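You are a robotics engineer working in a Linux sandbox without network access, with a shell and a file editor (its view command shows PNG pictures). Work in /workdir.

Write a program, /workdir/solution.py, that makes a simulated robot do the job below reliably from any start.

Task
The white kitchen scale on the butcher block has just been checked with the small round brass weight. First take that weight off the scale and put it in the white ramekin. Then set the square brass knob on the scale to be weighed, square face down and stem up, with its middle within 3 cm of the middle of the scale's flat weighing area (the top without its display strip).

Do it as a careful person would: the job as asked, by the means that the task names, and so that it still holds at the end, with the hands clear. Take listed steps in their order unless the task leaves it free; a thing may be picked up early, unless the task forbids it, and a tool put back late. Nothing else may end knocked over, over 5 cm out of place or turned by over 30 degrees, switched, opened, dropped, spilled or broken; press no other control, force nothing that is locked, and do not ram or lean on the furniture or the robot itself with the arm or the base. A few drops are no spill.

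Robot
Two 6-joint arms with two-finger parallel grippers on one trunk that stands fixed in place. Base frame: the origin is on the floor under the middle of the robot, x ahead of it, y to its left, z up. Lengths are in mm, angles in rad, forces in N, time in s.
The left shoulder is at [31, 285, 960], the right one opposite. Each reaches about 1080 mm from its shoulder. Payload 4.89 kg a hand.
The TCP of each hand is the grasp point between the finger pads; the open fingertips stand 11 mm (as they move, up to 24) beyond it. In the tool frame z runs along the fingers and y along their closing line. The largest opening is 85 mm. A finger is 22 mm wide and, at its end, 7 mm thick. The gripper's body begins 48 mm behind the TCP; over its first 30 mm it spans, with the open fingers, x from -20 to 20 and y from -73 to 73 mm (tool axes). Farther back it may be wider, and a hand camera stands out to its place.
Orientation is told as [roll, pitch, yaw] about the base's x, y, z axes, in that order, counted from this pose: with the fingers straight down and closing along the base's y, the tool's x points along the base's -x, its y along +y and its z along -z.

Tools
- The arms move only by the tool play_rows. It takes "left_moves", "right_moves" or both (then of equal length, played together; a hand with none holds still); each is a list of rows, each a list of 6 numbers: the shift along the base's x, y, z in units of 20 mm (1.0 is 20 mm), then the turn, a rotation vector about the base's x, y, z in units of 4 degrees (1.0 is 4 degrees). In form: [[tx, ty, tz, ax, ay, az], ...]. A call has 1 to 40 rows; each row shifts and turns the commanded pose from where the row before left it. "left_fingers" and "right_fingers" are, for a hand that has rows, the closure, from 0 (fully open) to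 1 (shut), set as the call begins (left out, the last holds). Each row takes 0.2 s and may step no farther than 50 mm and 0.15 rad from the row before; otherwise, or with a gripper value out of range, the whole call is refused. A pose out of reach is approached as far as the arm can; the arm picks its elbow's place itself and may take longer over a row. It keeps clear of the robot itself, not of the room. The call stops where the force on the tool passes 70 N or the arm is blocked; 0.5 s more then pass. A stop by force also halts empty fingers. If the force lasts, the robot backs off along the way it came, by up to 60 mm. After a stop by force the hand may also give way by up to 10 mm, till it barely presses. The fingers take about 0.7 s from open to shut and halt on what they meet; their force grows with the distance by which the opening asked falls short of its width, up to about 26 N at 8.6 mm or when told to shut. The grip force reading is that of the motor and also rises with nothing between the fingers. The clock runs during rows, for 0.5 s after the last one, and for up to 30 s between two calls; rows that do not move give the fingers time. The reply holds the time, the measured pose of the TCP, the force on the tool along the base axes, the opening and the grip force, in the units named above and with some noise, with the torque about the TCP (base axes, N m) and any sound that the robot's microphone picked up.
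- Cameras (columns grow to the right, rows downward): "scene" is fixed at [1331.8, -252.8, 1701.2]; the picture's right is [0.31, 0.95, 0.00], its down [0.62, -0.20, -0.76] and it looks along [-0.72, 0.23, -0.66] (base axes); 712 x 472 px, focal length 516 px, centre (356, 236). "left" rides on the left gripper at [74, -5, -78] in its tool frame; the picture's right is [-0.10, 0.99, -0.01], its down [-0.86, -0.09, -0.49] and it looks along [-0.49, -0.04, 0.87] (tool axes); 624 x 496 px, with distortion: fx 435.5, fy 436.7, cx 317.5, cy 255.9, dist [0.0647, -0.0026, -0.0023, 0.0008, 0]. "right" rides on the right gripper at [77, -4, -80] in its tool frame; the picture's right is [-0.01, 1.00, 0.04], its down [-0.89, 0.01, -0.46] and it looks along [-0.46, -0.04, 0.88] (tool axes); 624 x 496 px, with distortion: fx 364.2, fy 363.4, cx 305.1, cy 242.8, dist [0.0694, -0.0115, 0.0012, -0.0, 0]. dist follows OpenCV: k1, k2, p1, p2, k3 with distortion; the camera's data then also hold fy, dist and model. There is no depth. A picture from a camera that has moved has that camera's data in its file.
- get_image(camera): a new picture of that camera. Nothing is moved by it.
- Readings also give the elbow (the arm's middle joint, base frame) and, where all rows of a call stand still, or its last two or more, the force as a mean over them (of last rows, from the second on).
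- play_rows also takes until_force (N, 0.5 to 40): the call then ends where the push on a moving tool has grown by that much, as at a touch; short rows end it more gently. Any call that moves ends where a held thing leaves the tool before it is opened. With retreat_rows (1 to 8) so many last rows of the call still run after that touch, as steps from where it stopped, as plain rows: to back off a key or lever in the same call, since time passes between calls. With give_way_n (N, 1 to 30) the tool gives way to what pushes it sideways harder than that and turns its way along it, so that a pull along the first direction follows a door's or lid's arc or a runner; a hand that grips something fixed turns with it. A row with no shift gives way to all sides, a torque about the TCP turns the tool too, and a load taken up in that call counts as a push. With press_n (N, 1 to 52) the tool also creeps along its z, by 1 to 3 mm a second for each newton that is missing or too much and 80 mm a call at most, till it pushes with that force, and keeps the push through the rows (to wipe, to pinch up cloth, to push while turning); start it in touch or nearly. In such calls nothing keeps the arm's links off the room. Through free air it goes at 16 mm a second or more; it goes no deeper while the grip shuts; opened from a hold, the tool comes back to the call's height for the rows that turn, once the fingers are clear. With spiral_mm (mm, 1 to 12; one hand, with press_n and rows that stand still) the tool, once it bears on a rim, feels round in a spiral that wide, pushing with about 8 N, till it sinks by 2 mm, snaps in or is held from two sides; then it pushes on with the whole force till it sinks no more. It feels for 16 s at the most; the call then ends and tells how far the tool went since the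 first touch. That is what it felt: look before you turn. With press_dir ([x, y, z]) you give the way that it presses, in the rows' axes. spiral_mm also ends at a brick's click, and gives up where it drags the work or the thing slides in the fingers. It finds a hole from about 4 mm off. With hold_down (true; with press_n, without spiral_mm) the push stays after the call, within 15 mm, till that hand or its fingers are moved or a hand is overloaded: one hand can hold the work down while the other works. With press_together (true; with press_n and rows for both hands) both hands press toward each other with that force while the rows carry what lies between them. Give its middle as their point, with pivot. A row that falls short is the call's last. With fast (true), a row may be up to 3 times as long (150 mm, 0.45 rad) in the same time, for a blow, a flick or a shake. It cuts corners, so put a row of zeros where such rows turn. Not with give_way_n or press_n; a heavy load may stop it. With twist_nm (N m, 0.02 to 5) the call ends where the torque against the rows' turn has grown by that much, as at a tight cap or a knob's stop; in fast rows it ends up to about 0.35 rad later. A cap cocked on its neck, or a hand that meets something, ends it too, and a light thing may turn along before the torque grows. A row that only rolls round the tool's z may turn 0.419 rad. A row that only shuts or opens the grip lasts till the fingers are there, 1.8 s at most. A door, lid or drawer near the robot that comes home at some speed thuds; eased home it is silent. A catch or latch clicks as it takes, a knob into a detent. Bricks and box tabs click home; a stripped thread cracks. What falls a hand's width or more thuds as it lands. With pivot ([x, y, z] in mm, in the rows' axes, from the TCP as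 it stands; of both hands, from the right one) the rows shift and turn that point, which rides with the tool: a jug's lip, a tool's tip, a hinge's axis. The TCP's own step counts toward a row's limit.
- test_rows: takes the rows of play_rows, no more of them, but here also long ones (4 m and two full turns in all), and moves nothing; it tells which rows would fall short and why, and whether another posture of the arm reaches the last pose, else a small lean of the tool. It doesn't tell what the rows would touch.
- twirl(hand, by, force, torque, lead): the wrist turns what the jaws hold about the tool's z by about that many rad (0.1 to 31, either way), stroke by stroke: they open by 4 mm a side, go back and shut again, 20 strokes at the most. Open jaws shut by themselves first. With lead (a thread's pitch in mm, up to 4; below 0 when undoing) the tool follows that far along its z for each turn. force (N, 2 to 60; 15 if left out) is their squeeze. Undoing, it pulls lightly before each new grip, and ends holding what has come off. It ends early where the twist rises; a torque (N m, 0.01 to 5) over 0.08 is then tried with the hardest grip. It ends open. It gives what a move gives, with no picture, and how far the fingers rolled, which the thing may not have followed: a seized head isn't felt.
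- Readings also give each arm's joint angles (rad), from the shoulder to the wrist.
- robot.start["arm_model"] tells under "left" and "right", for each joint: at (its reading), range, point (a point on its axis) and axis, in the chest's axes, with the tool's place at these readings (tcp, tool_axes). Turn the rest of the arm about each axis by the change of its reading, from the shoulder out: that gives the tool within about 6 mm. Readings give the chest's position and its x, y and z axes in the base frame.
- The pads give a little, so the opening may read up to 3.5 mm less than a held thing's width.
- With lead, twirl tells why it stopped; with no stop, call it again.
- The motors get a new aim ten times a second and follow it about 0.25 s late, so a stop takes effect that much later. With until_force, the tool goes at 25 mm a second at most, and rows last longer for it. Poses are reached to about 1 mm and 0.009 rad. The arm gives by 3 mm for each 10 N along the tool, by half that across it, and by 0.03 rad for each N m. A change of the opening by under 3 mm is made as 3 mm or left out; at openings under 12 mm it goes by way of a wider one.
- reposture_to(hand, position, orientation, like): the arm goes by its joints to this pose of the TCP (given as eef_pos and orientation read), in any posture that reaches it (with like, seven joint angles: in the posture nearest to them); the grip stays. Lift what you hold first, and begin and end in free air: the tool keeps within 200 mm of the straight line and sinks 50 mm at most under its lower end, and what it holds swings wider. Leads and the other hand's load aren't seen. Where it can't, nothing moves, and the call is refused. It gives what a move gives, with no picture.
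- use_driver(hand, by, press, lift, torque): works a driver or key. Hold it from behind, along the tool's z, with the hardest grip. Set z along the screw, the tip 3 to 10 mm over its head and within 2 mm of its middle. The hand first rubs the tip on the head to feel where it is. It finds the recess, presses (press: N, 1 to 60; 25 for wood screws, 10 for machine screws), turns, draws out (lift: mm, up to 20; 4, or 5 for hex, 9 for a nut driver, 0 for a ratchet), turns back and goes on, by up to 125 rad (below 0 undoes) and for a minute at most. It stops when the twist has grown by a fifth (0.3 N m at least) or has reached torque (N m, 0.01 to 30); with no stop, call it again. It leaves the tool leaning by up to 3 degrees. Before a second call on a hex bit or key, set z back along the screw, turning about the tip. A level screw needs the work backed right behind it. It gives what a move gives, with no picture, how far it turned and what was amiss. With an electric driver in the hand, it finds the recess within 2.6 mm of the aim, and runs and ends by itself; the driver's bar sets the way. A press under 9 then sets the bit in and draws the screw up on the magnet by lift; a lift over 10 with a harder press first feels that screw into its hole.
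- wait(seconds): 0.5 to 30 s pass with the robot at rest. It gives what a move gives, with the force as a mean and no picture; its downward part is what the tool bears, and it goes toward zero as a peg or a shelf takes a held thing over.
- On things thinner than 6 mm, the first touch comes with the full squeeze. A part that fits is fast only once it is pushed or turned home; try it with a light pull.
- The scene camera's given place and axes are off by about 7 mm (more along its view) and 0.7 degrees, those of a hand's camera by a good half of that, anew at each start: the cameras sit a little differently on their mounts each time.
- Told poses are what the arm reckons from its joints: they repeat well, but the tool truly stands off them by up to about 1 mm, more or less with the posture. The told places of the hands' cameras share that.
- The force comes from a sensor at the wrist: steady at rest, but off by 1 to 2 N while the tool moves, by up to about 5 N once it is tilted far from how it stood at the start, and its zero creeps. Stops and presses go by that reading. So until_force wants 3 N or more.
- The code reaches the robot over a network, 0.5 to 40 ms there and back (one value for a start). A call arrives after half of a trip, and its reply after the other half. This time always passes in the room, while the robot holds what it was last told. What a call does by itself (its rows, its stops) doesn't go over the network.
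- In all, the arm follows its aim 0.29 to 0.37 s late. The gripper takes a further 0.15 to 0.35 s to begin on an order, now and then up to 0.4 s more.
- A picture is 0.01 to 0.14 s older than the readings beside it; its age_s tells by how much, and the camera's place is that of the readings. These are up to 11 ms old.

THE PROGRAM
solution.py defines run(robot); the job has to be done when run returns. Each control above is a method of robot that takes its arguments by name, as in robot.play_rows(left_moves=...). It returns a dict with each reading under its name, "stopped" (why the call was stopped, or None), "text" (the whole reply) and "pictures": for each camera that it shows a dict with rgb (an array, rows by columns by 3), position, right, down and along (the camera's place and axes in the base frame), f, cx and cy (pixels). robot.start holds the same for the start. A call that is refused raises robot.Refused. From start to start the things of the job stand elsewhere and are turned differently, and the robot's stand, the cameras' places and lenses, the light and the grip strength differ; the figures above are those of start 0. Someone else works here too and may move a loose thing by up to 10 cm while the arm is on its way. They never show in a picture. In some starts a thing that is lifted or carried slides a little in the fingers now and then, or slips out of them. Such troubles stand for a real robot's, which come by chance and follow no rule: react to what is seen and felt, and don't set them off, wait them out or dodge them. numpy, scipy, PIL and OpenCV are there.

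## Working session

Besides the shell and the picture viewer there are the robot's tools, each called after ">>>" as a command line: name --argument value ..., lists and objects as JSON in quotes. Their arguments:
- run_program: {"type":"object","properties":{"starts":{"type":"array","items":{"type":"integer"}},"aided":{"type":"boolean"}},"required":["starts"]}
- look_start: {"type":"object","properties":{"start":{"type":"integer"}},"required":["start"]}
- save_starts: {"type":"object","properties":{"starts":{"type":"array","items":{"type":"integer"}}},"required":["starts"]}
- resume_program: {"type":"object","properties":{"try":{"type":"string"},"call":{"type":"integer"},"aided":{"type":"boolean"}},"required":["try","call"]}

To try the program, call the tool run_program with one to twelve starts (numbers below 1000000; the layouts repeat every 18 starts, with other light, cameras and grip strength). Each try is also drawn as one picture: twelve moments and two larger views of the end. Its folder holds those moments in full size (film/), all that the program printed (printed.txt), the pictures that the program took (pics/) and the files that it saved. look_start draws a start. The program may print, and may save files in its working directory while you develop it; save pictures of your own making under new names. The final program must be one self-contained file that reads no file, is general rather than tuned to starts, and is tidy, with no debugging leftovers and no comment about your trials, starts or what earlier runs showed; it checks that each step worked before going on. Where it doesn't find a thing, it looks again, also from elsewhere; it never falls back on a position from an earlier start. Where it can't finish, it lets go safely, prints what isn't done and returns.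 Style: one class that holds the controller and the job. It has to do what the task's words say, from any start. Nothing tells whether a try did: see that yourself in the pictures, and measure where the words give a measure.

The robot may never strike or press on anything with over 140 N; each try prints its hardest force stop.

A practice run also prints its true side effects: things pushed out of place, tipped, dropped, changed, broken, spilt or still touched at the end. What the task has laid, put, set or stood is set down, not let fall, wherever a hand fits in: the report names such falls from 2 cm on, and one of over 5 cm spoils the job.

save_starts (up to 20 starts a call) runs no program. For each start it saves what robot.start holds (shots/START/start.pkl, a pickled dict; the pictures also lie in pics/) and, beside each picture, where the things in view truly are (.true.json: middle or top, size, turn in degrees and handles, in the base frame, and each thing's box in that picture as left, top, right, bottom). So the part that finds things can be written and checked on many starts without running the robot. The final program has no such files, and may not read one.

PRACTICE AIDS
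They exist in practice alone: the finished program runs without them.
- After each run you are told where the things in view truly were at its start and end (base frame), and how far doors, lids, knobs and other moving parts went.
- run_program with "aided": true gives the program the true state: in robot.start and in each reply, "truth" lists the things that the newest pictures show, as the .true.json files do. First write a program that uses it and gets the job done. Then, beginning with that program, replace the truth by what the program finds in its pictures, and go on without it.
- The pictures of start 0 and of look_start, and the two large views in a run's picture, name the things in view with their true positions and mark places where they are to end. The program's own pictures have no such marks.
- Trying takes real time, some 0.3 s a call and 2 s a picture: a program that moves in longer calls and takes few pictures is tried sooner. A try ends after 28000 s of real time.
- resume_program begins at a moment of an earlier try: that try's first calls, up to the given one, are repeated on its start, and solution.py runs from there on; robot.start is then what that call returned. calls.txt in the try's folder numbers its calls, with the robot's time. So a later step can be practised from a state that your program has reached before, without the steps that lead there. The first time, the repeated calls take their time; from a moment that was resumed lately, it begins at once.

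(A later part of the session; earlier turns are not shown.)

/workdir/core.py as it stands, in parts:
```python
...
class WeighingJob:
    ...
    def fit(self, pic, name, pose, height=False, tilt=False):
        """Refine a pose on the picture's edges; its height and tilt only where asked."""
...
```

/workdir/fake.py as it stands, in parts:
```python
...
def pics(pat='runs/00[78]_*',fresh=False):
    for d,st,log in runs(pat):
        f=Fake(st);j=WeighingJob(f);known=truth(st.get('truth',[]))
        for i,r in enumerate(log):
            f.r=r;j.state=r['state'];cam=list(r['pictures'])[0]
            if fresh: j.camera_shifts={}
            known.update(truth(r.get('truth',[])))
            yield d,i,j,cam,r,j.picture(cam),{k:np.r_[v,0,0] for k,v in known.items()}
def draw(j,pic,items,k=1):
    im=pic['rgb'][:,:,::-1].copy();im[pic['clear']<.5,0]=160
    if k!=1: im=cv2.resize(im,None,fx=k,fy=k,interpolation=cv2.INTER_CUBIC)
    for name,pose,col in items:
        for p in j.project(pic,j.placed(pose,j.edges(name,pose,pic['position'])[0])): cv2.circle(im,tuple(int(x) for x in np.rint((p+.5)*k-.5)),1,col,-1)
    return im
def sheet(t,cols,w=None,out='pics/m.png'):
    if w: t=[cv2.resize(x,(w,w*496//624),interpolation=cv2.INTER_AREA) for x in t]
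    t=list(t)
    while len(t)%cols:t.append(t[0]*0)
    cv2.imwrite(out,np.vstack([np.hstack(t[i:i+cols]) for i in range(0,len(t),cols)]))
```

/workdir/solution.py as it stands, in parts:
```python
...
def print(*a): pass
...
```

View /workdir/pics/m.png

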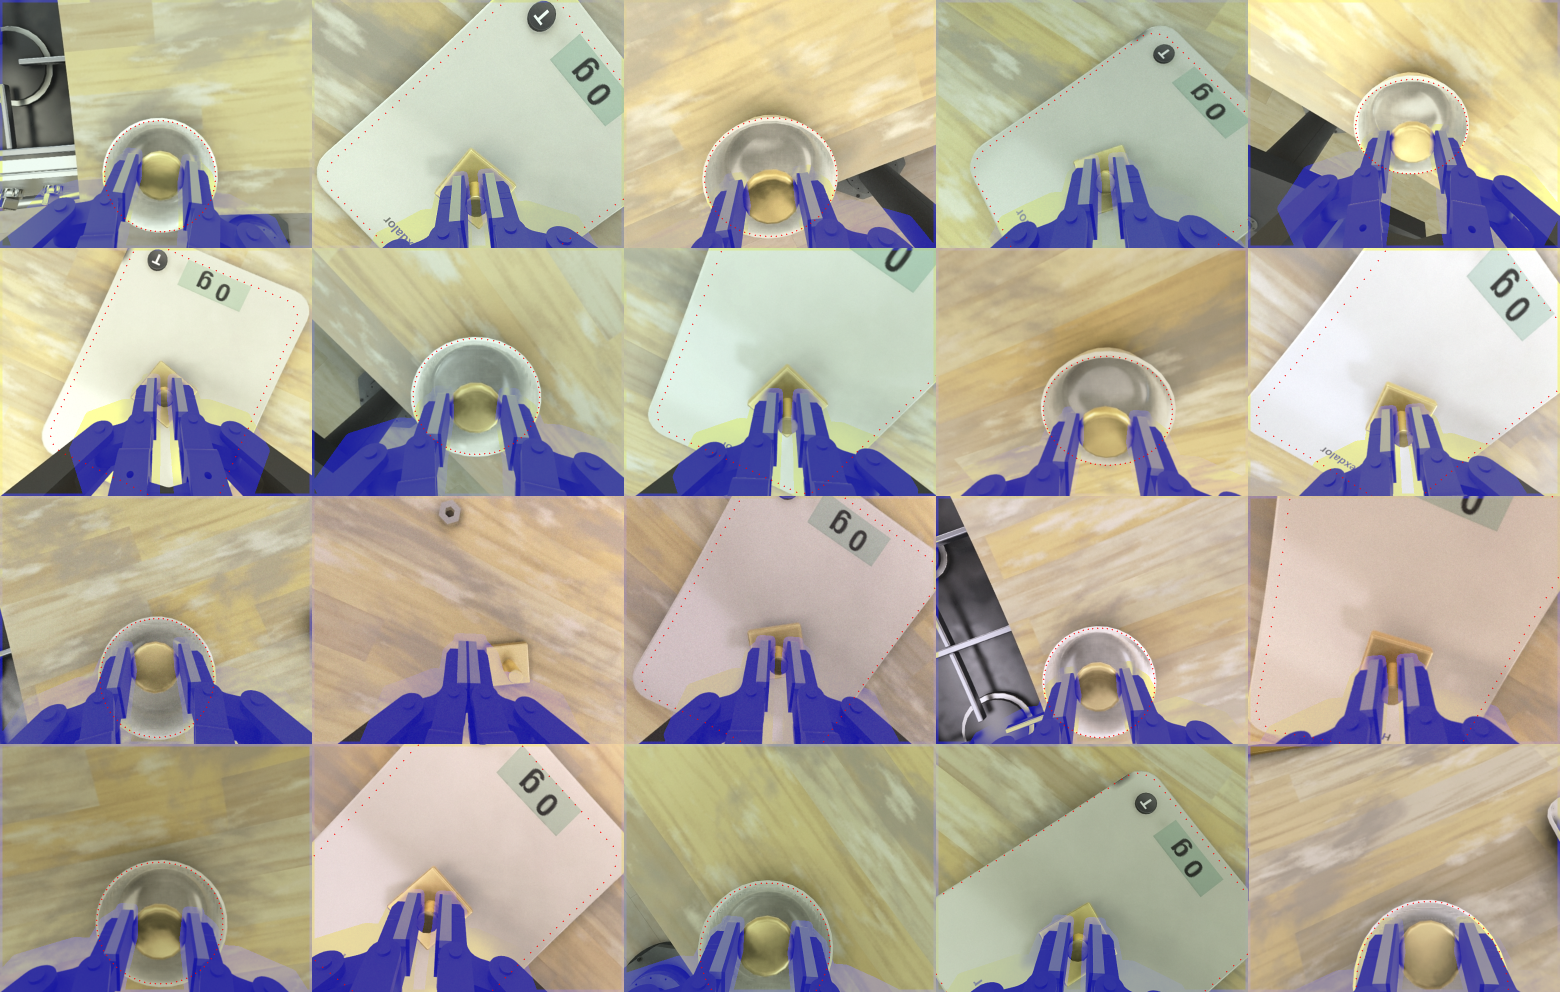

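```bash
cd /workdir && ls && cat core.py
```

```text
aided.py
core.py
data.py
dump.py
fake.py
kin.py
mont.py
pics
runs
shots
solution.py
start0
t1.py
t2.py
t3.py
t4.py
t5.py
vis.py
zoom.py
"""Put the brass check weight into the ramekin, then stand the brass knob on the kitchen scale.

Things are found by fitting their outlines to the edges in a picture: roughly with the scene
camera, then exactly with a hand camera that has been trued up on its own fingertips.
Lengths are in mm. A thing's pose is the middle of its foot, its turn about the vertical and
its tilt about x and y. A hand's angles are roll, pitch and yaw, as the robot reads them.
"""
import itertools

import cv2
import numpy as np
from scipy import ndimage
from scipy.spatial.transform import Rotation

SCALE, BUTTON, RAMEKIN, WEIGHT, KNOB = "scale", "tare button", "ramekin", "weight", "knob"

# Outlines are rounded rectangles. edge: the outline's height over the foot; top: the whole
# height; grain and turns: the steps of the search for it; view: the distance to look from.
SHAPES = {
    SCALE: dict(half=(84.6, 109.4), corner=20.0, edge=18.0, top=18.0,
                grain=4.0, turns=range(0, 180, 3), view=320.0),
    RAMEKIN: dict(half=(44.8, 44.8), corner=44.8, edge=40.5, top=41.0,
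                  grain=2.5, turns=[0], view=270.0),
    WEIGHT: dict(half=(16.6, 16.6), corner=16.6, edge=8.0, top=11.0,
                 grain=1.3, turns=[0], view=220.0),
    KNOB: dict(half=(18.7, 18.7), corner=1.0, edge=6.0, top=29.0,
               grain=1.3, turns=range(0, 90, 6), view=220.0),
    BUTTON: dict(half=(10.0, 10.0), corner=10.0, top=3.0),
}
STEM_RADIUS = 5.7
RAMEKIN_FLOOR = 7.0
PAN_ON_SCALE = np.array([0.0, 18.0, 18.0])
BUTTON_ON_SCALE = np.array([55.0, -86.0, 18.0])

# width: of the gripped part; gape and release: the opening before and after the hold;
# floor: the fingertips' height over the thing's foot; headroom: kept free under it on the way.
GRIPS = {
    WEIGHT: dict(width=34.0, gape=50.0, release=40.0, floor=1.0, headroom=9.0, target=RAMEKIN),
    KNOB: dict(width=12.0, gape=30.0, release=32.0, floor=9.0, headroom=16.0, target=SCALE),
}

SIDES = {"left": 1, "right": -1}
UP = np.array([0.0, 0.0, 1.0])
FINGERS_DOWN = np.diag([-1.0, 1.0, -1.0])
FULL_OPENING = 85.0
ARM_LENGTH, WRIST_OFFSET, WRIST_LINK, HAND_LENGTH = 817.0, 134.0, 100.0, 242.0
PARKED = np.array([330.0, 0.0, 310.0])

# A hand's yaw from its arm's bearing, in degrees, either way round. These turn the camera
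# outward, so that it is on top when the fingers lean out to reach far.
SWINGS = {1: range(170, 79, -15), -1: range(-155, -79, 15)}
LEANS = range(0, 51, 5)

WORK_MIDDLE, WORK_HALF = np.array([820.0, 0.0]), np.array([430.0, 900.0])
WORK_HEIGHTS = np.arange(940.0, 1121.0, 30.0)
LIKENESS = 0.5
PLACE_TOLERANCE = 15.0
ATTEMPTS = 10


class WeighingJob:
    def __init__(self, robot):
        self.robot = robot
        self.state = robot.start
        self.hand = None
        self.poses = {}
        self.hints = {}
        self.camera_shifts = {}
        self.failed_yaws = []
        self.mounts = {}
        for hand in SIDES:
            tcp, axes = self.tool(hand)
            pic = robot.start["pictures"][hand]
            self.mounts[hand] = ((pic["position"] - tcp) @ axes, pic["along"] @ axes)

    # ---- Geometry ----

    @staticmethod
    def spin(yaw):
        c, s = np.cos(yaw), np.sin(yaw)
        return np.array([[c, -s, 0.0], [s, c, 0.0], [0.0, 0.0, 1.0]])

    @staticmethod
    def hand_axes(angles):
        return Rotation.from_euler("xyz", angles).as_matrix() @ FINGERS_DOWN

    def frame(self, pose):
        return Rotation.from_rotvec([pose[4], pose[5], 0.0]).as_matrix() @ self.spin(pose[3])

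    def placed(self, pose, points):
        return points @ self.frame(pose).T + pose[:3]

    def outside(self, name, pose, points):
        """How far points lie outside a thing's outline, seen from above."""
        shape = SHAPES[name]
        local = ((points[..., :3] - pose[:3]) @ self.spin(pose[3]))[..., :2]
        over = np.abs(local) - shape["half"] + shape["corner"]
        return (np.linalg.norm(np.maximum(over, 0), axis=-1) + np.minimum(over.max(-1), 0)
                - shape["corner"])

    @staticmethod
    def outline(name, step):
        """Points round a thing's outline and their outward normals, in its own frame."""
        shape = SHAPES[name]
        radius = shape["corner"]
        hubs = np.array([[1, 1], [-1, 1], [-1, -1], [1, -1]]) * np.subtract(shape["half"], radius)
        points, normals = [], []
        for i, hub in enumerate(hubs):
            side = hub - hubs[i - 1]
            straight, bend = ((np.arange(n) + 0.5) / max(n, 1) for n in
                              (int(np.linalg.norm(side) / step), int(radius * np.pi / 2 / step)))
            angles = np.pi / 2 * (i + np.r_[0 * straight, bend])
            normals.append(np.c_[np.cos(angles), np.sin(angles)])
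            points.append(hub - np.outer(np.r_[1 - straight, 0 * bend], side) + radius * normals[-1])
        return (np.insert(np.vstack(points), 2, shape["edge"], axis=1),
                np.insert(np.vstack(normals), 2, 0.0, axis=1))

    def edges(self, name, pose, eye):
        """The edges that a thing shows to a camera: points and tangents in its own frame."""
        shape = SHAPES[name]
        points, normals = self.outline(name, shape["half"][0] / 12)
        tangents = np.cross(UP, normals)
        if name == KNOB:
            eye = (eye - pose[:3]) @ self.frame(pose)
            around = np.arctan2(eye[1], eye[0]) + np.linspace(0.5, 1.5, 13) * np.pi
            far_side = np.c_[np.cos(around), np.sin(around), 0 * around]
            count = int(16 * np.hypot(*eye[:2]) / np.linalg.norm(eye))
            rise = np.outer(np.linspace(shape["edge"] + 1, shape["top"] - 1, count), UP)
            rim = far_side * STEM_RADIUS
            points = np.vstack([points, rim + shape["top"] * UP, rim[0] + rise, rim[-1] + rise])
            tangents = np.vstack([tangents, np.cross(UP, far_side), np.tile(UP, (2 * count, 1))])
        return points, tangents

    @staticmethod
    def fingertip(opening):
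        """How far the fingertips stand beyond the TCP: they swing forward as they shut."""
        return np.sqrt(57.5 ** 2 - (opening / 2 - 5.7) ** 2) - 33.0

    def finger_hull(self, opening):
        """The corners of cross-sections of each finger, from its tip back, in tool axes."""
        depths = np.arange(0.0, 71.0, 5.0)
        thickness = np.interp(depths, [0, 5, 15, 38, 50], [8, 8, 14, 15, 35])
        breadth = np.interp(depths, [0, 35, 40], [11, 11, 19])
        return np.array([[[[x, side * (opening / 2 + y), self.fingertip(opening) - depth]
                           for x in (-b, b) for y in (0, t)]
                          for depth, t, b in zip(depths, thickness, breadth)] for side in (1, -1)])

    def finger_edges(self, opening):
        """The pads' edges in tool axes, all run through with the brighter side on one hand."""
        tip, x = self.fingertip(opening) - 1.7, 9.6
        face, seam, back = opening / 2 + np.array([-0.55, 2.55, 7.7])
        lines = [((9, face, tip), (-6, face, tip), 10),
                 ((-x, face, tip - 5), (-x, face, tip - 30), 12),
                 ((x, seam, tip - 30), (x, seam, tip - 3), 10),
                 ((x, back, tip - 14), (x, back, tip - 30), 6),
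                 ((x, back - 1, tip), (x, face + 0.5, tip), 8),
                 ((x, back - 0.7, tip - 34.8), (x, seam + 0.7, tip - 34.8), 4)]
        points = np.vstack([np.linspace(a, b, n) for a, b, n in lines])
        tangents = np.vstack([np.tile(np.sign(np.subtract(b, a)), (n, 1)) for a, b, n in lines])
        mirror = np.array([1, -1, 1])
        return np.vstack([points, points * mirror]), np.vstack([tangents, -tangents * mirror])

    # ---- Pictures ----

    @staticmethod
    def project(pic, points):
        offset = points - pic["position"]
        depth = np.maximum(offset @ pic["along"], 1.0)
        u, v = (np.clip(offset @ pic[axis] / depth, -1.5, 1.5) for axis in ("right", "down"))
        k1, k2, p1, p2, k3 = pic.get("dist", np.zeros(5))
        r2 = u * u + v * v
        bulge = 1 + r2 * (k1 + r2 * (k2 + r2 * k3))
        x = u * bulge + 2 * p1 * u * v + p2 * (r2 + 2 * u * u)
        y = v * bulge + p1 * (r2 + 2 * v * v) + 2 * p2 * u * v
        return np.stack([pic["cx"] + pic["f"] * x, pic["cy"] + pic.get("fy", pic["f"]) * y], -1)

    @staticmethod
    def sample(image, pixels):
        grid = pixels.astype(np.float32).reshape(len(pixels), -1, 2)
        values = cv2.remap(image, grid, None, cv2.INTER_LINEAR, borderMode=cv2.BORDER_REPLICATE)
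        return values.reshape(pixels.shape[:-1] + image.shape[2:])

    def visible(self, pic, pixels):
        return self.sample(pic["clear"], pixels) > 0.5

    def picture(self, camera):
        """A new picture, with a mask of what the fingers leave clear."""
        pic = dict(self.robot.get_image(camera=camera)["pictures"][camera])
        pic["smooth"] = cv2.GaussianBlur(pic["rgb"].astype(np.float32), (0, 0), 0.8)
        pic["clear"] = np.pad(np.ones(np.subtract(pic["rgb"].shape[:2], 10), np.float32), 5)
        if camera in SIDES:
            tcp, axes = self.tool(camera)
            if camera not in self.camera_shifts:
                self.true_up(camera, pic)
            pic["position"] = pic["position"] + axes @ self.camera_shifts.get(camera, np.zeros(3))
            for finger in self.project(pic, self.finger_hull(self.opening(camera)) @ axes.T + tcp):
                for sections in zip(finger, finger[1:]):
                    hull = cv2.convexHull(np.vstack(sections).astype(np.int32))
                    cv2.fillConvexPoly(pic["clear"], hull, 0)
                    cv2.polylines(pic["clear"], [hull], True, 0, 16)
        return pic

    def project_edges(self, pic, points, tangents):
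        pixels = self.project(pic, points)
        along = self.project(pic, points + tangents) - pixels
        along /= np.linalg.norm(along, axis=1, keepdims=True) + 1e-9
        return pixels, along, along[:, ::-1] * [-1, 1]

    def trace(self, pic, points, tangents, span):
        """Seek the picture's edge within span pixels of each model edge point.

        Gives the points' pixels, the way across the edge, the distance to the edge that was
        found, and its quality from 0 to 1: strong, and running as the model's does.
        """
        pixels, along, across = self.project_edges(pic, points, tangents)
        steps = np.arange(-span - 1, span + 1.1, 0.25)
        lines = pixels[:, None] + steps[:, None] * across[:, None]
        strips = [self.sample(pic["smooth"], lines + k * along[:, None]) for k in (-1.5, 0, 1.5)]
        profile = np.mean(strips, 0)
        slope = np.linalg.norm(profile[:, 6:] - profile[:, :-6], axis=2) / 1.5
        slope = slope[:, 1:-1] * (slope[:, 1:-1] >= np.maximum(slope[:, :-2], slope[:, 2:]))
        slant = np.linalg.norm(strips[2] - strips[0], axis=2)[:, 4:-4]
        quality = slope ** 2 / (slope ** 2 + slant ** 2 + 12)
        steps = steps[4:-4]
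        best = np.argmax(slope * np.exp(-0.7 * (steps / span) ** 2), 1)
        quality = quality[np.arange(len(best)), best] * self.visible(pic, pixels)
        return pixels, across, steps[best], quality

    def align(self, pic, points, tangents, motions, span):
        """How much of each motion brings model edges onto the picture's."""
        pixels, across, miss, quality = self.trace(pic, points, tangents, span)
        trust = quality / (1 + (3 * miss / span) ** 2)
        effect = np.array([np.sum((self.project(pic, points + motion) - pixels) * across, 1)
                           for motion in motions])
        return np.linalg.solve(effect * trust @ effect.T + 0.02 * np.eye(len(motions)),
                               effect @ (trust * miss))

    def true_up(self, hand, pic):
        """Find how the camera really sits on the hand, from where it sees the finger pads."""
        tcp, axes = self.tool(hand)
        points, tangents = self.finger_edges(self.opening(hand))
        points, tangents = points @ axes.T + tcp, tangents @ axes.T
        across = 3 * self.project_edges(pic, points, tangents)[2]
        shifts = np.array(list(itertools.product(np.arange(-18.0, 18.1, 1.5), repeat=3)))
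        pixels = self.project(pic, points + (shifts @ axes.T)[:, None])
        light = cv2.GaussianBlur(np.log(pic["smooth"].mean(2) + 10), (0, 0), 1.5)
        contrast = np.tanh(3 * (self.sample(light, pixels + across)
                                - self.sample(light, pixels - across))).mean(1)
        shift = shifts[np.argmax(contrast)]
        for span in (6, 5, 4, 3, 2.5, 2.5):
            shift = shift + self.align(pic, points + axes @ shift, tangents, axes.T, span)
        self.last_contrast = contrast.max(), self.trace(pic, points + axes @ shift, tangents, 1.5)[3].mean()
        if contrast.max() > 0.4:
            self.camera_shifts[hand] = -shift

    def candidates(self, pic, name, level, middle, half, count):
        """Poses on a level where the picture's edges run most like the thing's outline."""
        shape = SHAPES[name]
        grain = shape["grain"]
        xs, ys = (np.arange(a, b, grain) for a, b in zip(middle[:2] - half, middle[:2] + half))
        grid = np.stack(np.meshgrid(xs, ys, [level + shape["edge"]]), -1)[:, :, 0]
        pixels = self.project(pic, grid)
        clear = self.visible(pic, pixels)
        if not clear.any():
            return []
        zoom = pic["f"] / np.linalg.norm(grid.mean((0, 1)) - pic["position"])
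        flat = self.sample(cv2.GaussianBlur(pic["smooth"], (0, 0), zoom * grain / 2), pixels)
        gradient = (cv2.Scharr(flat, -1, 1, 0) + 1j * cv2.Scharr(flat, -1, 0, 1)) / 32
        power = np.sum(np.abs(gradient) ** 2, 2)
        # Squaring doubles a gradient's angle, so an edge counts alike whichever side is darker.
        field = np.sum(gradient ** 2, 2) * clear / (power + 2 * np.median(power[clear]) + 1)
        points, normals = self.outline(name, grain / 2)
        radius = int(np.hypot(*shape["half"]) / grain) + 2
        turns = np.radians(shape["turns"])
        scores = []
        for yaw in turns:
            cells = np.rint(points @ self.spin(yaw).T / grain).astype(int) + radius
            kernel = np.zeros((2 * radius + 1,) * 2, np.complex64)
            np.add.at(kernel, (cells[:, 1], cells[:, 0]),
                      (normals @ self.spin(yaw).T @ [1, 1j, 0]) ** 2 / len(cells))
            scores.append(sum(cv2.filter2D(part(field).astype(np.float32), -1, part(kernel).copy(),
                                           borderType=cv2.BORDER_CONSTANT)
                              for part in (np.real, np.imag)))
        best, turn = np.max(scores, 0), np.argmax(scores, 0)
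        peaks = np.argwhere((best == ndimage.maximum_filter(best, 9)) & (best > 0.15))
        peaks = sorted(map(tuple, peaks), key=lambda peak: -best[peak])[:count]
        return [np.array([xs[j], ys[i], level, turns[turn[i, j]], 0.0, 0.0]) for i, j in peaks]

    def fit(self, pic, name, pose, height=False, tilt=False):
        """Refine a pose on the picture's edges; its height and tilt only where asked."""
        shape = SHAPES[name]
        units = np.array([1, 1, height, 0.01 * (len(shape["turns"]) > 1), 0.02 * tilt, 0.02 * tilt])
        zoom = pic["f"] / np.linalg.norm(pose[:3] - pic["position"])
        for span in [3, 3, 2] * tilt + [2, 1.5, 1, 1, 0.7]:
            points, tangents = self.edges(name, pose, pic["position"])
            points = self.placed(pose, points)
            motions = [*np.eye(3), *(np.cross(np.eye(3)[k], points - pose[:3]) for k in (2, 0, 1))]
            pose = pose + units * self.align(pic, points, tangents @ self.frame(pose).T,
                                             [m * unit for m, unit in zip(motions, units)],
                                             max(2.0, span * zoom * shape["grain"]))
        return pose

    def tool(self, hand):
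        return (np.array(self.state[hand + "_eef_pos"]),
                self.hand_axes(self.state[hand + "_orientation"]))

    def opening(self, hand):
        return self.state[hand + "_opening"]
```

```bash
cd /workdir && cat aided.py && cat data.py fake.py mont.py && ls runs | head -80
```

```text
import pickle
import numpy as np
from scipy.spatial.transform import Rotation

SCALE, RAMEKIN, WEIGHT, KNOB = "scale", "ramekin", "weight", "knob"
NM={SCALE:'kitchen scale pan',RAMEKIN:'ramekin',WEIGHT:'small brass weight',KNOB:'square brass knob'}
UP = np.array([0, 0, 1.0])
FINGERS_DOWN = np.diag([-1.0, 1.0, -1.0])
SIDE = {"left": 1, "right": -1}
GRIPS = {WEIGHT: dict(width=34, gape=52, floor=1.0), KNOB: dict(width=12, gape=36, floor=8.0)}

class Job:
    def __init__(self, robot):
        self.robot = robot
        self.state = robot.start
        self.poses = {}
        self.log = []
        self.truth(robot.start['truth'])
        self.mount = {}
        for h in SIDE:
            p, R = self.tool(h); pic = robot.start['pictures'][h]
            self.mount[h] = ((pic['position'] - p) @ R, pic['along'] @ R)

    def truth(self, things):
        T={x['name']:x for x in things}
        for k,n in NM.items():
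            if n not in T: continue
            t=T[n];yaw=np.radians(t['yaw'])
            if k==SCALE: self.poses[k]=np.r_[np.array(t['top'])-self.spin(yaw)@[0,18,18],yaw]
            else: self.poses[k]=np.r_[t['centre'][:2],t['foot_top_z'][0],yaw]
        return T

    def snap(self, cam, tag):
        r = self.robot.get_image(camera=cam); r['tag'] = tag
        r['state'] = {k: v for k, v in self.state.items() if k != 'pictures'}
        self.log.append(r)
        return self.truth(r['truth'])

    @staticmethod
    def spin(yaw):
        c, s = np.cos(yaw), np.sin(yaw)
        return np.array([[c, -s, 0], [s, c, 0], [0, 0, 1]])

    @staticmethod
    def axes(angles):
        return Rotation.from_euler("xyz", angles).as_matrix() @ FINGERS_DOWN

    def tool(self, hand):
        return np.array(self.state[hand + "_eef_pos"]), self.axes(self.state[hand + "_orientation"])

    def root(self, hand):
        return np.add(self.robot.start["chest position"], self.robot.start["arm_model"][hand]["point"][0])

    def bearing(self, hand, point):
        d = point[:3] - self.root(hand)
        return np.arctan2(d[1], d[0])

    def stance(self, hand, point, lean, swing=170):
        return np.array([0, np.radians(lean), self.bearing(hand, point) + SIDE[hand] * np.radians(swing)])

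    def slack(self, hand, tcp, angles):
        z = self.axes(angles)[:, 2]
        wrist = tcp - 242 * z - self.root(hand)
        heading = np.arctan2(wrist[1], wrist[0]) + SIDE[hand] * np.arcsin(min(1, 134 / np.hypot(*wrist[:2])))
        normal = self.spin(heading)[:, 1]
        link = np.cross(z, normal)
        wrist = wrist - normal * (wrist @ normal) - 100 * link / np.linalg.norm(link)
        return 817 - np.linalg.norm(wrist)

    def move(self, hand, tcp, angles=None, step=35.0, opening=None, **options):
        here = np.array(self.state[hand + "_eef_pos"])
        now = np.array(self.state[hand + "_orientation"])
        middle = self.bearing(hand, here) + SIDE[hand] * np.radians(80)
        now[2] = middle + (now[2] - middle + np.pi) % (2 * np.pi) - np.pi
        angles = now if angles is None else angles
        count = min(39, int(max(np.linalg.norm(tcp - here) / step, np.linalg.norm(angles - now) / 0.12)) + 1)
        path = Rotation.from_euler("xyz", np.linspace(now, angles, count + 1))
        turns = (path[1:] * path[:-1].inv()).as_rotvec(degrees=True) / 4
        rows = np.c_[np.tile((tcp - here) / count / 20, (count, 1)), turns].tolist() + [[0.0] * 6]
        if opening is not None:
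            options[hand + "_fingers"] = 1 - opening / 85
        self.state = self.robot.play_rows(**{hand + "_moves": rows}, **options)
        s = self.state
        print(f"  {s['clock']} {hand} {np.round(tcp)} err {np.round(np.array(s[hand+'_eef_pos'])-tcp,1)} F {s[hand+'_contact_force']} open {s[hand+'_opening']} {s[hand+'_grip_force']} q {s[hand+'_joint angles'][3]},{s[hand+'_joint angles'][6]} slack {self.slack(hand,tcp,angles):.0f}", (s['stopped'] or '')[:90], [l for l in s['text'].split('\n') if 'sound' in l or 'heard' in l])
        return self.state["stopped"]

    def fingers(self, hand, opening):
        self.state = self.robot.play_rows(**{hand + "_moves": [[0.0] * 6] * 3, hand + "_fingers": 1 - opening / 85})
        print('  fingers', self.state[hand + '_opening'], self.state[hand + '_grip_force'], self.state[hand + '_contact_force'])

    @staticmethod
    def fingertip(opening):
        return np.sqrt(57.5 ** 2 - (opening / 2 - 5.7) ** 2) - 33

    def grip_point(self, name, foot, angles):
        R = self.axes(angles)
        ahead = -self.spin(angles[2])[:, 0]
        corner = foot[:3] + UP * GRIPS[name]["floor"] - ahead * 11 * (1 - angles[1] / np.radians(45))
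        return corner + R @ [11, 0, -self.fingertip(GRIPS[name]["width"])]

    def look(self, hand, point, distance, tag):
        for lean in range(30, 55, 5):
            a = self.stance(hand, point, lean); R = self.axes(a)
            tcp = point[:3] - R @ (self.mount[hand][0] + self.mount[hand][1] * distance)
            if self.slack(hand, tcp, a) > 8: break
        self.move(hand, tcp, a, opening=85)
        return self.snap(hand, tag)

    def goal(self, name, angles=None):
        if name == KNOB:
            s = self.poses[SCALE]; return s[:3] + self.spin(s[3]) @ [0, 18, 18]
        return self.poses[RAMEKIN][:3] + UP * 7 - (0 if angles is None else self.spin(angles[2])[:, 0] * 12 * np.tan(angles[1]))

    def plan(self, name):
        for lean in range(0, 55, 5):
            o = []
            for hand in SIDE:
                sl = []
                for p in (self.poses[name], self.goal(name)):
                    a = self.stance(hand, p, lean)
                    sl.append(self.slack(hand, self.grip_point(name, p, a) + UP * 40, a))
                o.append((min(sl), hand))
            if max(o)[0] > 8: return max(o)[1], lean
        return max(o)[1], lean

    def park(self, hand):
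        p = self.root(hand) + [330, 0, 310]
        self.move(hand, p, self.stance(hand, p, 0), step=45)

    def transfer(self, name):
        rng = np.random.default_rng(1)
        j = lambda: np.r_[rng.normal(0, 12, 2), 0, 0]
        dest = RAMEKIN if name == WEIGHT else SCALE
        for attempt in range(4):
            hand, lean = self.plan(name)
            print(name, hand, lean)
            if attempt == 0:
                if name == WEIGHT:
                    self.look(hand, self.poses[RAMEKIN] + j(), 260, 'look ramekin')
                    self.look(hand, self.poses[SCALE] + j(), 310, 'look scale')
            if attempt or name == KNOB: self.look(hand, self.poses[name] + j(), 240, 'look ' + name)
            for k in range(3):
                p = self.poses[name]; lean = self.plan(name)[1]
                a = self.stance(hand, p, lean); g = self.grip_point(name, p, a); z = self.axes(a)[:, 2]
                self.move(hand, g - z * 45, a, opening=GRIPS[name]['gape'])
                self.snap(hand, 'hover ' + name)
                if np.linalg.norm(p[:3] - self.poses[name][:3]) < 3: break
                print('MOVED')
            if name == WEIGHT:
                self.move(hand, g + UP * 14, a)
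                self.move(hand, g - UP * 7, a, step=1.5, until_force=3)
                up = (self.fingertip(34) - self.fingertip(52)) * -z[2] + 1.3
                g = np.r_[g[:2], self.tool(hand)[0][2] + up]
                self.move(hand, g, a)
            else:
                self.move(hand, g, a, step=3, until_force=4)
            self.snap(hand, 'around ' + name)
            self.fingers(hand, 0)
            rise = (self.poses[SCALE][2] + (50 if name == WEIGHT else 33)) - p[2]
            self.move(hand, g + UP * rise, a, step=10)
            T = self.snap(hand, 'held ' + name); print(T.get(NM[name]))
            if self.state[hand + '_opening'] < 5: print('LOST'); continue
            for k in range(2):
                a = self.stance(hand, self.goal(name), lean); goal = self.goal(name, a)
                g2 = self.grip_point(name, goal, a)
                self.move(hand, np.r_[g2[:2], g[2] + rise], a, step=20)
                T = self.snap(hand, 'over ' + dest); print(T.get(NM[name]))
                if np.linalg.norm(goal - self.goal(name, a)) < 3: break
                print('MOVED goal')
            if self.state[hand + '_opening'] < 5: print('LOST'); continue
            if name == WEIGHT: self.move(hand, g2 + UP * 10, a, step=5, until_force=4)
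            self.move(hand, g2 - UP * 5, a, step=1.5, until_force=3)
            self.fingers(hand, 40 if name == WEIGHT else 34)
            self.move(hand, g2 + UP * 25 - self.axes(a)[:, 2] * 30, a, step=12)
            T = self.look(hand, goal, 220, 'check ' + name); print(T.get(NM[name]), goal)
            if np.linalg.norm(self.poses[name][:2] - goal[:2]) < 20: break
        self.park(hand)
        self.snap('scene', 'scene')

def run(robot):
    job = Job(robot)
    try:
        for h in SIDE: job.park(h)
        job.snap('scene', 'scene')
        job.transfer(WEIGHT); job.transfer(KNOB)
    finally:
        pickle.dump((robot.start, job.log), open('log.pkl', 'wb'))
import pickle,glob,numpy as np
NM={'scale':'kitchen scale pan','ramekin':'ramekin','weight':'small brass weight','knob':'square brass knob'}
def spin(y): return np.array([[np.cos(y),-np.sin(y),0],[np.sin(y),np.cos(y),0],[0,0,1]])
def truth(things):
    T={x['name']:x for x in things};o={}
    for k,n in NM.items():
        if n not in T: continue
        t=T[n];yaw=np.radians(t['yaw'])
        if k=='scale': o[k]=np.r_[np.array(t['top'])-spin(yaw)@[0,18,18],yaw]
        else: o[k]=np.r_[t['centre'][:2],t['foot_top_z'][0],yaw]
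    return o
def runs(pat='runs/00[78]_*'):
    for d in sorted(glob.glob(pat)):
        st,log=pickle.load(open(d+'/log.pkl','rb'))
        yield d,st,log
from data import *
import core,cv2
from core import *
np.set_printoptions(precision=2,suppress=True,linewidth=200)
class Fake:
    def __init__(s,st): s.start=st
    def get_image(s,camera): return s.r
def pics(pat='runs/00[78]_*',fresh=False):
    for d,st,log in runs(pat):
        f=Fake(st);j=WeighingJob(f);known=truth(st.get('truth',[]))
        for i,r in enumerate(log):
            f.r=r;j.state=r['state'];cam=list(r['pictures'])[0]
            if fresh: j.camera_shifts={}
            known.update(truth(r.get('truth',[])))
            yield d,i,j,cam,r,j.picture(cam),{k:np.r_[v,0,0] for k,v in known.items()}
def draw(j,pic,items,k=1):
    im=pic['rgb'][:,:,::-1].copy();im[pic['clear']<.5,0]=160
    if k!=1: im=cv2.resize(im,None,fx=k,fy=k,interpolation=cv2.INTER_CUBIC)
    for name,pose,col in items:
        for p in j.project(pic,j.placed(pose,j.edges(name,pose,pic['position'])[0])): cv2.circle(im,tuple(int(x) for x in np.rint((p+.5)*k-.5)),1,col,-1)
    return im
def sheet(t,cols,w=None,out='pics/m.png'):
    if w: t=[cv2.resize(x,(w,w*496//624),interpolation=cv2.INTER_AREA) for x in t]
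    t=list(t)
    while len(t)%cols:t.append(t[0]*0)
    cv2.imwrite(out,np.vstack([np.hstack(t[i:i+cols]) for i in range(0,len(t),cols)]))
import sys,glob,cv2,numpy as np
def mont(files,out,w=468,cols=3):
    t=[]
    for f in files:
        im=cv2.imread(f); im=cv2.resize(im,(w,int(w*496/624)),interpolation=cv2.INTER_AREA)
        cv2.putText(im,f.split('/')[1][-10:]+' '+f.split('/')[-1],(4,14),0,.45,(0,0,255),1); t.append(im)
    while len(t)%cols: t.append(t[0]*0)
    cv2.imwrite(out,np.vstack([np.hstack(t[i:i+cols]) for i in range(0,len(t),cols)]))
if __name__=='__main__':
    mont(sys.argv[3:],'pics/m.png',int(sys.argv[1]),int(sys.argv[2]))
002_start0
003_start4
007_start13
007_start19
008_start10
008_start11
008_start12
008_start16
008_start2
008_start3
008_start36
008_start5
008_start6
008_start7
008_start8
008_start9
009_start20
009_start22
009_start26
009_start32
```

```bash
cd /workdir && cat t5.py; echo ------; cat t3.py; echo -----; cat t1.py; ls shots/0 shots/0/pics; cat shots/0/pics/000_scene.true.json | head -c 2500
```

```text
from fake import *
import collections
S=collections.defaultdict(list);E=collections.defaultdict(list);t=[];seg=[]
for d,i,j,cam,r,pic,T in pics(fresh=True):
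    if cam=='scene':continue
    k,n=r['tag'].split()
    if k in('look','check'): S[d[9:]+cam].append(np.r_[j.camera_shifts.get(cam,np.zeros(3)*np.nan),j.last_contrast])
    if k=='look':
        tcp,ax=j.tool(cam);P,Tg=j.finger_edges(j.opening(cam));px,al,ac=j.project_edges(pic,P@ax.T+tcp,Tg@ax.T);L=np.log(pic['smooth'].mean(2)+10)
        seg.append(j.sample(L,px+3*ac)-j.sample(L,px-3*ac))
    if k in('look','hover','check'):
        p=j.fit(pic,n,T[n],height=n==SCALE);E[r['tag']].append((p-T[n])[:3]@j.spin(j.state[cam+'_orientation'][2]))
    if k in('over',) and len(t)<20:t.append(draw(j,pic,[(n,T[n],(0,0,255))]))
for k,v in S.items(): print(k,np.mean(v,0),np.std(v,0)[:3],np.min(v,0)[3:])
for k,v in E.items(): print(k,np.mean(v,0),np.std(v,0),np.abs(v).max(0))
print(np.mean(seg,0)[[5,16,27,35,42,48]])
sheet(t,5,312)
------
from data import *
import vis
from vis import *
from scipy.spatial.transform import Rotation
np.set_printoptions(precision=2,suppress=True,linewidth=200)
v=V()
G=dict(a=-1.5,b=1.0,c=5.,dt=0.,L=33.,hw=11.,s_a=85,s_b=110,s_r=18,s_sk=8,w_r=17,w_top=10,w_sk=4,k_a=19,k_top=5,k_sk=.5,st_r=6,r_r=44,r_top=40)
keys=list(G);g=np.array([G[k] for k in keys],float)
def tip(o): return np.sqrt(57.5 ** 2 - (o / 2 - 5.7) ** 2) - 33
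def finger(o,G):
    w=o/2;t=tip(o)+G['dt'];h=G['hw'];a,b,c=w+G['a'],w+G['b'],w+G['c']
    E=[((9,a,t),(-6,a,t),10),((-h,a,t-5),(-h,a,t-30),12),((h,b,t-30),(h,b,t-3),10),((h,c,t-14),(h,c,t-30),6),((h,c-1,t),(h,a+.5,t),6),((h,c-.7,t-G['L']),(h,b+.7,t-G['L']),4)]
    P=np.vstack([np.linspace(p,q,n) for p,q,n in E]);T=np.vstack([np.tile(np.subtract(q,p)/np.linalg.norm(np.subtract(q,p)),(n,1)) for p,q,n in E])
    return np.vstack([P,P*[1,-1,1]]),np.vstack([T,-T*[1,-1,1]])
def setG(g):
    G=dict(zip(keys,g))
    SHAPES[SCALE].update(half=(G['s_a'],G['s_b']),corner=G['s_r'],skirt=G['s_sk'])
    SHAPES[WEIGHT].update(half=(G['w_r'],)*2,corner=G['w_r'],skirt=G['w_sk'],top=G['w_top'])
    SHAPES[KNOB].update(half=(G['k_a'],)*2,skirt=G['k_sk'],top=G['k_top'])
    SHAPES[RAMEKIN].update(half=(G['r_r'],)*2,corner=G['r_r'],skirt=G['r_top'],top=G['r_top'])
    vis.STEM_RADIUS=G['st_r'];return G
def corr(pic,R,x):
    q=dict(pic);q['position']=pic['position']+R@x[:3];M=Rotation.from_rotvec(R@x[3:]*.002).as_matrix()
    for k in('right','down','along'): q[k]=M@pic[k]
    return q
def model(it,g):
    G=setG(g);P,T=finger(it['o'],G);out=[(P@it['R'].T+it['p'],T@it['R'].T)]
    for n in it['names']:
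        po=it['T'][n];l,t=v.silhouette(n,po,it['pic']['position']);S=spin(po[3]);out.append((l@S.T+po[:3],t@S.T))
    return out
cams=[]
for d,st,log in runs():
    for h in('left','right'):
        its=[]
        for r in log:
            k,*n=r['tag'].split()
            if h not in r['pictures'] or k not in('look','hover','check'): continue
            s=r['state'];R=Rotation.from_euler('xyz',s[h+'_orientation']).as_matrix()@np.diag([-1.,1,-1])
            if k=='check': n=n+[SCALE if n[0]==KNOB else RAMEKIN]
            T=truth(r['truth'])
            its.append(dict(pic=v.prepare(r['pictures'][h]),R=R,p=np.array(s[h+'_eef_pos']),o=s[h+'_opening'],T=T,names=[x for x in n if x in T]))
        if not its: continue
        it=its[0];P,T=model(it,g)[0];pic=it['pic']
        px=v.project(pic,P);al=v.project(pic,P+T)-px;al/=np.linalg.norm(al,axis=1,keepdims=True);ac=al[:,::-1]*[-1,1]
        sh=np.stack(np.meshgrid(*[np.arange(-15,15.1,1.25)]*3),-1).reshape(-1,3)
        px=v.project(pic,P[None]-(sh@it['R'].T)[:,None]);L=cv2.GaussianBlur(np.log(pic['smooth'].mean(2)+10),(0,0),1.5)
        c=np.tanh(3*(v.sample(L,px+3*ac)-v.sample(L,px-3*ac))).mean(1)
        cams.append(dict(n=d[9:]+h,its=its,x=np.r_[sh[np.argmax(c)],0,0,0],c=(c.max(),c.min()),x0=sh[np.argmax(c)]))
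g0=g.copy()
for span in (7,6,5,4,3,3,2.5,2.5):
    N=len(g)+6*len(cams);H=np.zeros((N,N));B=np.zeros(N);res=[]
    for ci,c in enumerate(cams):
        idx=np.r_[np.arange(len(g)),len(g)+6*ci+np.arange(6)]
        for it in c['its']:
            pic=corr(it['pic'],it['R'],c['x']);M=model(it,g);e=1e-4
            Md=[model(it,g+e*np.eye(len(g))[j]) for j in range(len(g))]
            for m,(P,T) in enumerate(M):
                if any(len(x[m][0])!=len(P) for x in Md): continue
                px,ac,miss,stg=v.trace(pic,P,T,span)
                ok=v.sample(pic['clear'],px)>.5
                if m: ok&=v.sample(cv2.erode(pic['smooth'].mean(2),np.ones((15,15))),px)>.55*np.median(pic['smooth'])
                elif it['o']<80: continue
                w=ok*stg/(stg+5)/(1+(3*miss/span)**2)
                J=[np.sum((v.project(pic,x[m][0])-px)*ac,1)/e for x in Md]+[np.sum((v.project(corr(it['pic'],it['R'],c['x']+e*np.eye(6)[j]),P)-px)*ac,1)/e for j in range(6)]
                J=np.array(J);H[np.ix_(idx,idx)]+=J*w@J.T;B[idx]+=J@(w*miss);res+=list(np.abs(miss[ok]))
    x=np.r_[g-g0,np.concatenate([c['x'] for c in cams])];pr=1.0
    dx=np.linalg.solve(H+pr*np.eye(N),B-pr*x);g=g+dx[:len(g)]
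    for ci,c in enumerate(cams): c['x']=c['x']+dx[len(g)+6*ci:][:6]
    print(span,np.median(res))
print({k:round(float(x),2) for k,x in zip(keys,g)})
for c in cams: print(c['n'],c['x0'],c['x'],np.round(c['c'],2))
X=np.array([c['x'] for c in cams]);print(X.mean(0),X.std(0))
-----
import pickle,json,sys,time
from vis import *
v=V()
NM={SCALE:'kitchen scale pan',RAMEKIN:'ramekin',WEIGHT:'small brass weight',KNOB:'square brass knob'}
def truth(things):
    T={x['name']:x for x in things};o={}
    for k,n in NM.items():
        if n not in T: continue
        t=T[n];yaw=np.radians(t['yaw'])
        if k==SCALE: o[k]=np.r_[np.array(t['top'])-v.spin(yaw)@[0,18,18],yaw]
        else: o[k]=np.r_[t['centre'][:2],t['foot_top_z'][0],yaw]
    return o
if __name__=='__main__':
  np.set_printoptions(precision=1,suppress=True,linewidth=200)
  for s in range(72):
    d=pickle.load(open(f'shots/{s}/start.pkl','rb'));T=truth(json.load(open(f'shots/{s}/pics/000_scene.true.json'))['things'])
    pic=v.prepare(d['pictures']['scene']);line=f'{s:2d}'
    z=1030;t0=time.time()
    for n in NM:
        c=v.candidates(pic,n,z+18*(n==WEIGHT),(400,-900),(1250,900),4 if n==SCALE else 12)
        r=[]
        for sc,p in c:
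            p=v.fit(pic,n,p,n==SCALE); r.append((v.rate(pic,n,p),sc,p))
        good=[x for x in r if np.linalg.norm(x[2][:2]-T[n][:2])<25];bad=[x for x in r if np.linalg.norm(x[2][:2]-T[n][:2])>=25]
        if not good: line+=f' | {n} MISSING';continue
        g=max(good,key=lambda x:x[0])
        if n==SCALE: z=g[2][2]
        line+=f' | {n[:3]} c{g[1]:.2f}/{max([b[1] for b in bad]+[0]):.2f} r{g[0]:.2f}/{max([b[0] for b in bad]+[0]):.2f} e{np.linalg.norm(g[2][:2]-T[n][:2]):2.0f}'
        if n==SCALE: line+=f' dz{z-T[n][2]:3.0f}'
    print(line,f'{time.time()-t0:.1f}s')
shots/0:
pics
start.pkl

shots/0/pics:
000_left.json
000_left.png
000_left.true.json
000_right.json
000_right.png
000_right.true.json
000_scene.json
000_scene.png
000_scene.true.json
{"time_s": 0.0, "things": [{"name": "small brass weight", "centre": [958.0, -25.0, 1053.0], "size": [34.0, 34.0, 11.0], "yaw": -17.0, "tilt": 0, "foot_top_z": [1048.0, 1059.0], "box": [423, 381, 447, 404]}, {"name": "ramekin", "centre": [723.0, 90.0, 1050.0], "size": [90.0, 86.0, 41.0], "yaw": 75.0, "tilt": 0, "foot_top_z": [1030.0, 1071.0], "box": [415, 243, 466, 287]}, {"name": "square brass knob", "centre": [752.0, -136.0, 1044.0], "size": [38.0, 38.0, 29.0], "yaw": -25.0, "tilt": 0, "foot_top_z": [1030.0, 1059.0], "handles": [[752.0, -136.0, 1034.0]], "box": [309, 302, 336, 326]}, {"name": "kitchen scale pan", "top": [947.0, -81.0, 1048.0], "size": [146.0, 140.0], "yaw": 71.0}]}
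```

View /workdir/start0/pics/000_scene.png

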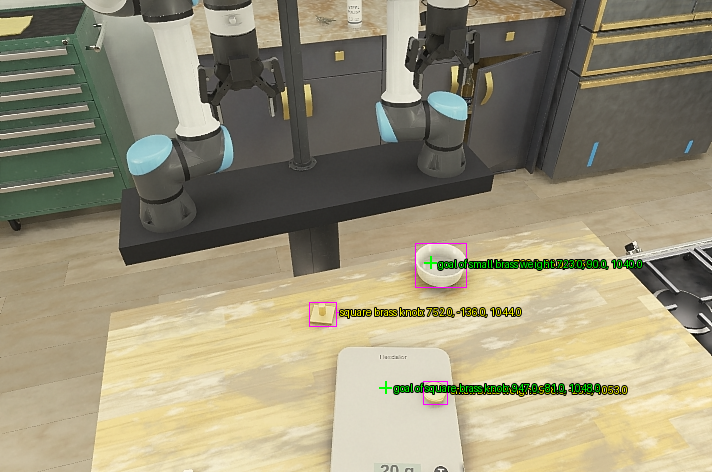

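```bash
cd /workdir && cat > t6.py <<'E'
from fake import *
t=[]
for d,i,j,cam,r,pic,T in pics('runs/008_start[25]'):
    if r['tag'] in('look scale','over scale'):
        print(d,r['tag'],T['scale'], j.fit(pic,'scale',T['scale'],height=True)-T['scale'])
        t.append(draw(j,pic,[('scale',T['scale'],(0,0,255))]))
sheet(t[:4],2)
E
python t6.py
```

```text
runs/008_start2 look scale [ 836.67  -88.57 1037.      1.76    0.      0.  ] [-0.67 -0.12 -0.8  -0.    0.    0.  ]
runs/008_start2 over scale [ 836.67  -88.57 1037.      1.76    0.      0.  ] [ 0.79 -0.17  0.45 -0.01  0.    0.  ]
runs/008_start5 look scale [ 916.3   -71.96 1022.      1.29    0.      0.  ] [1.2  1.4  0.19 0.01 0.   0.  ]
runs/008_start5 over scale [ 916.3   -71.96 1022.      1.29    0.      0.  ] [ 0.05  0.76 -0.03  0.01  0.    0.  ]
```

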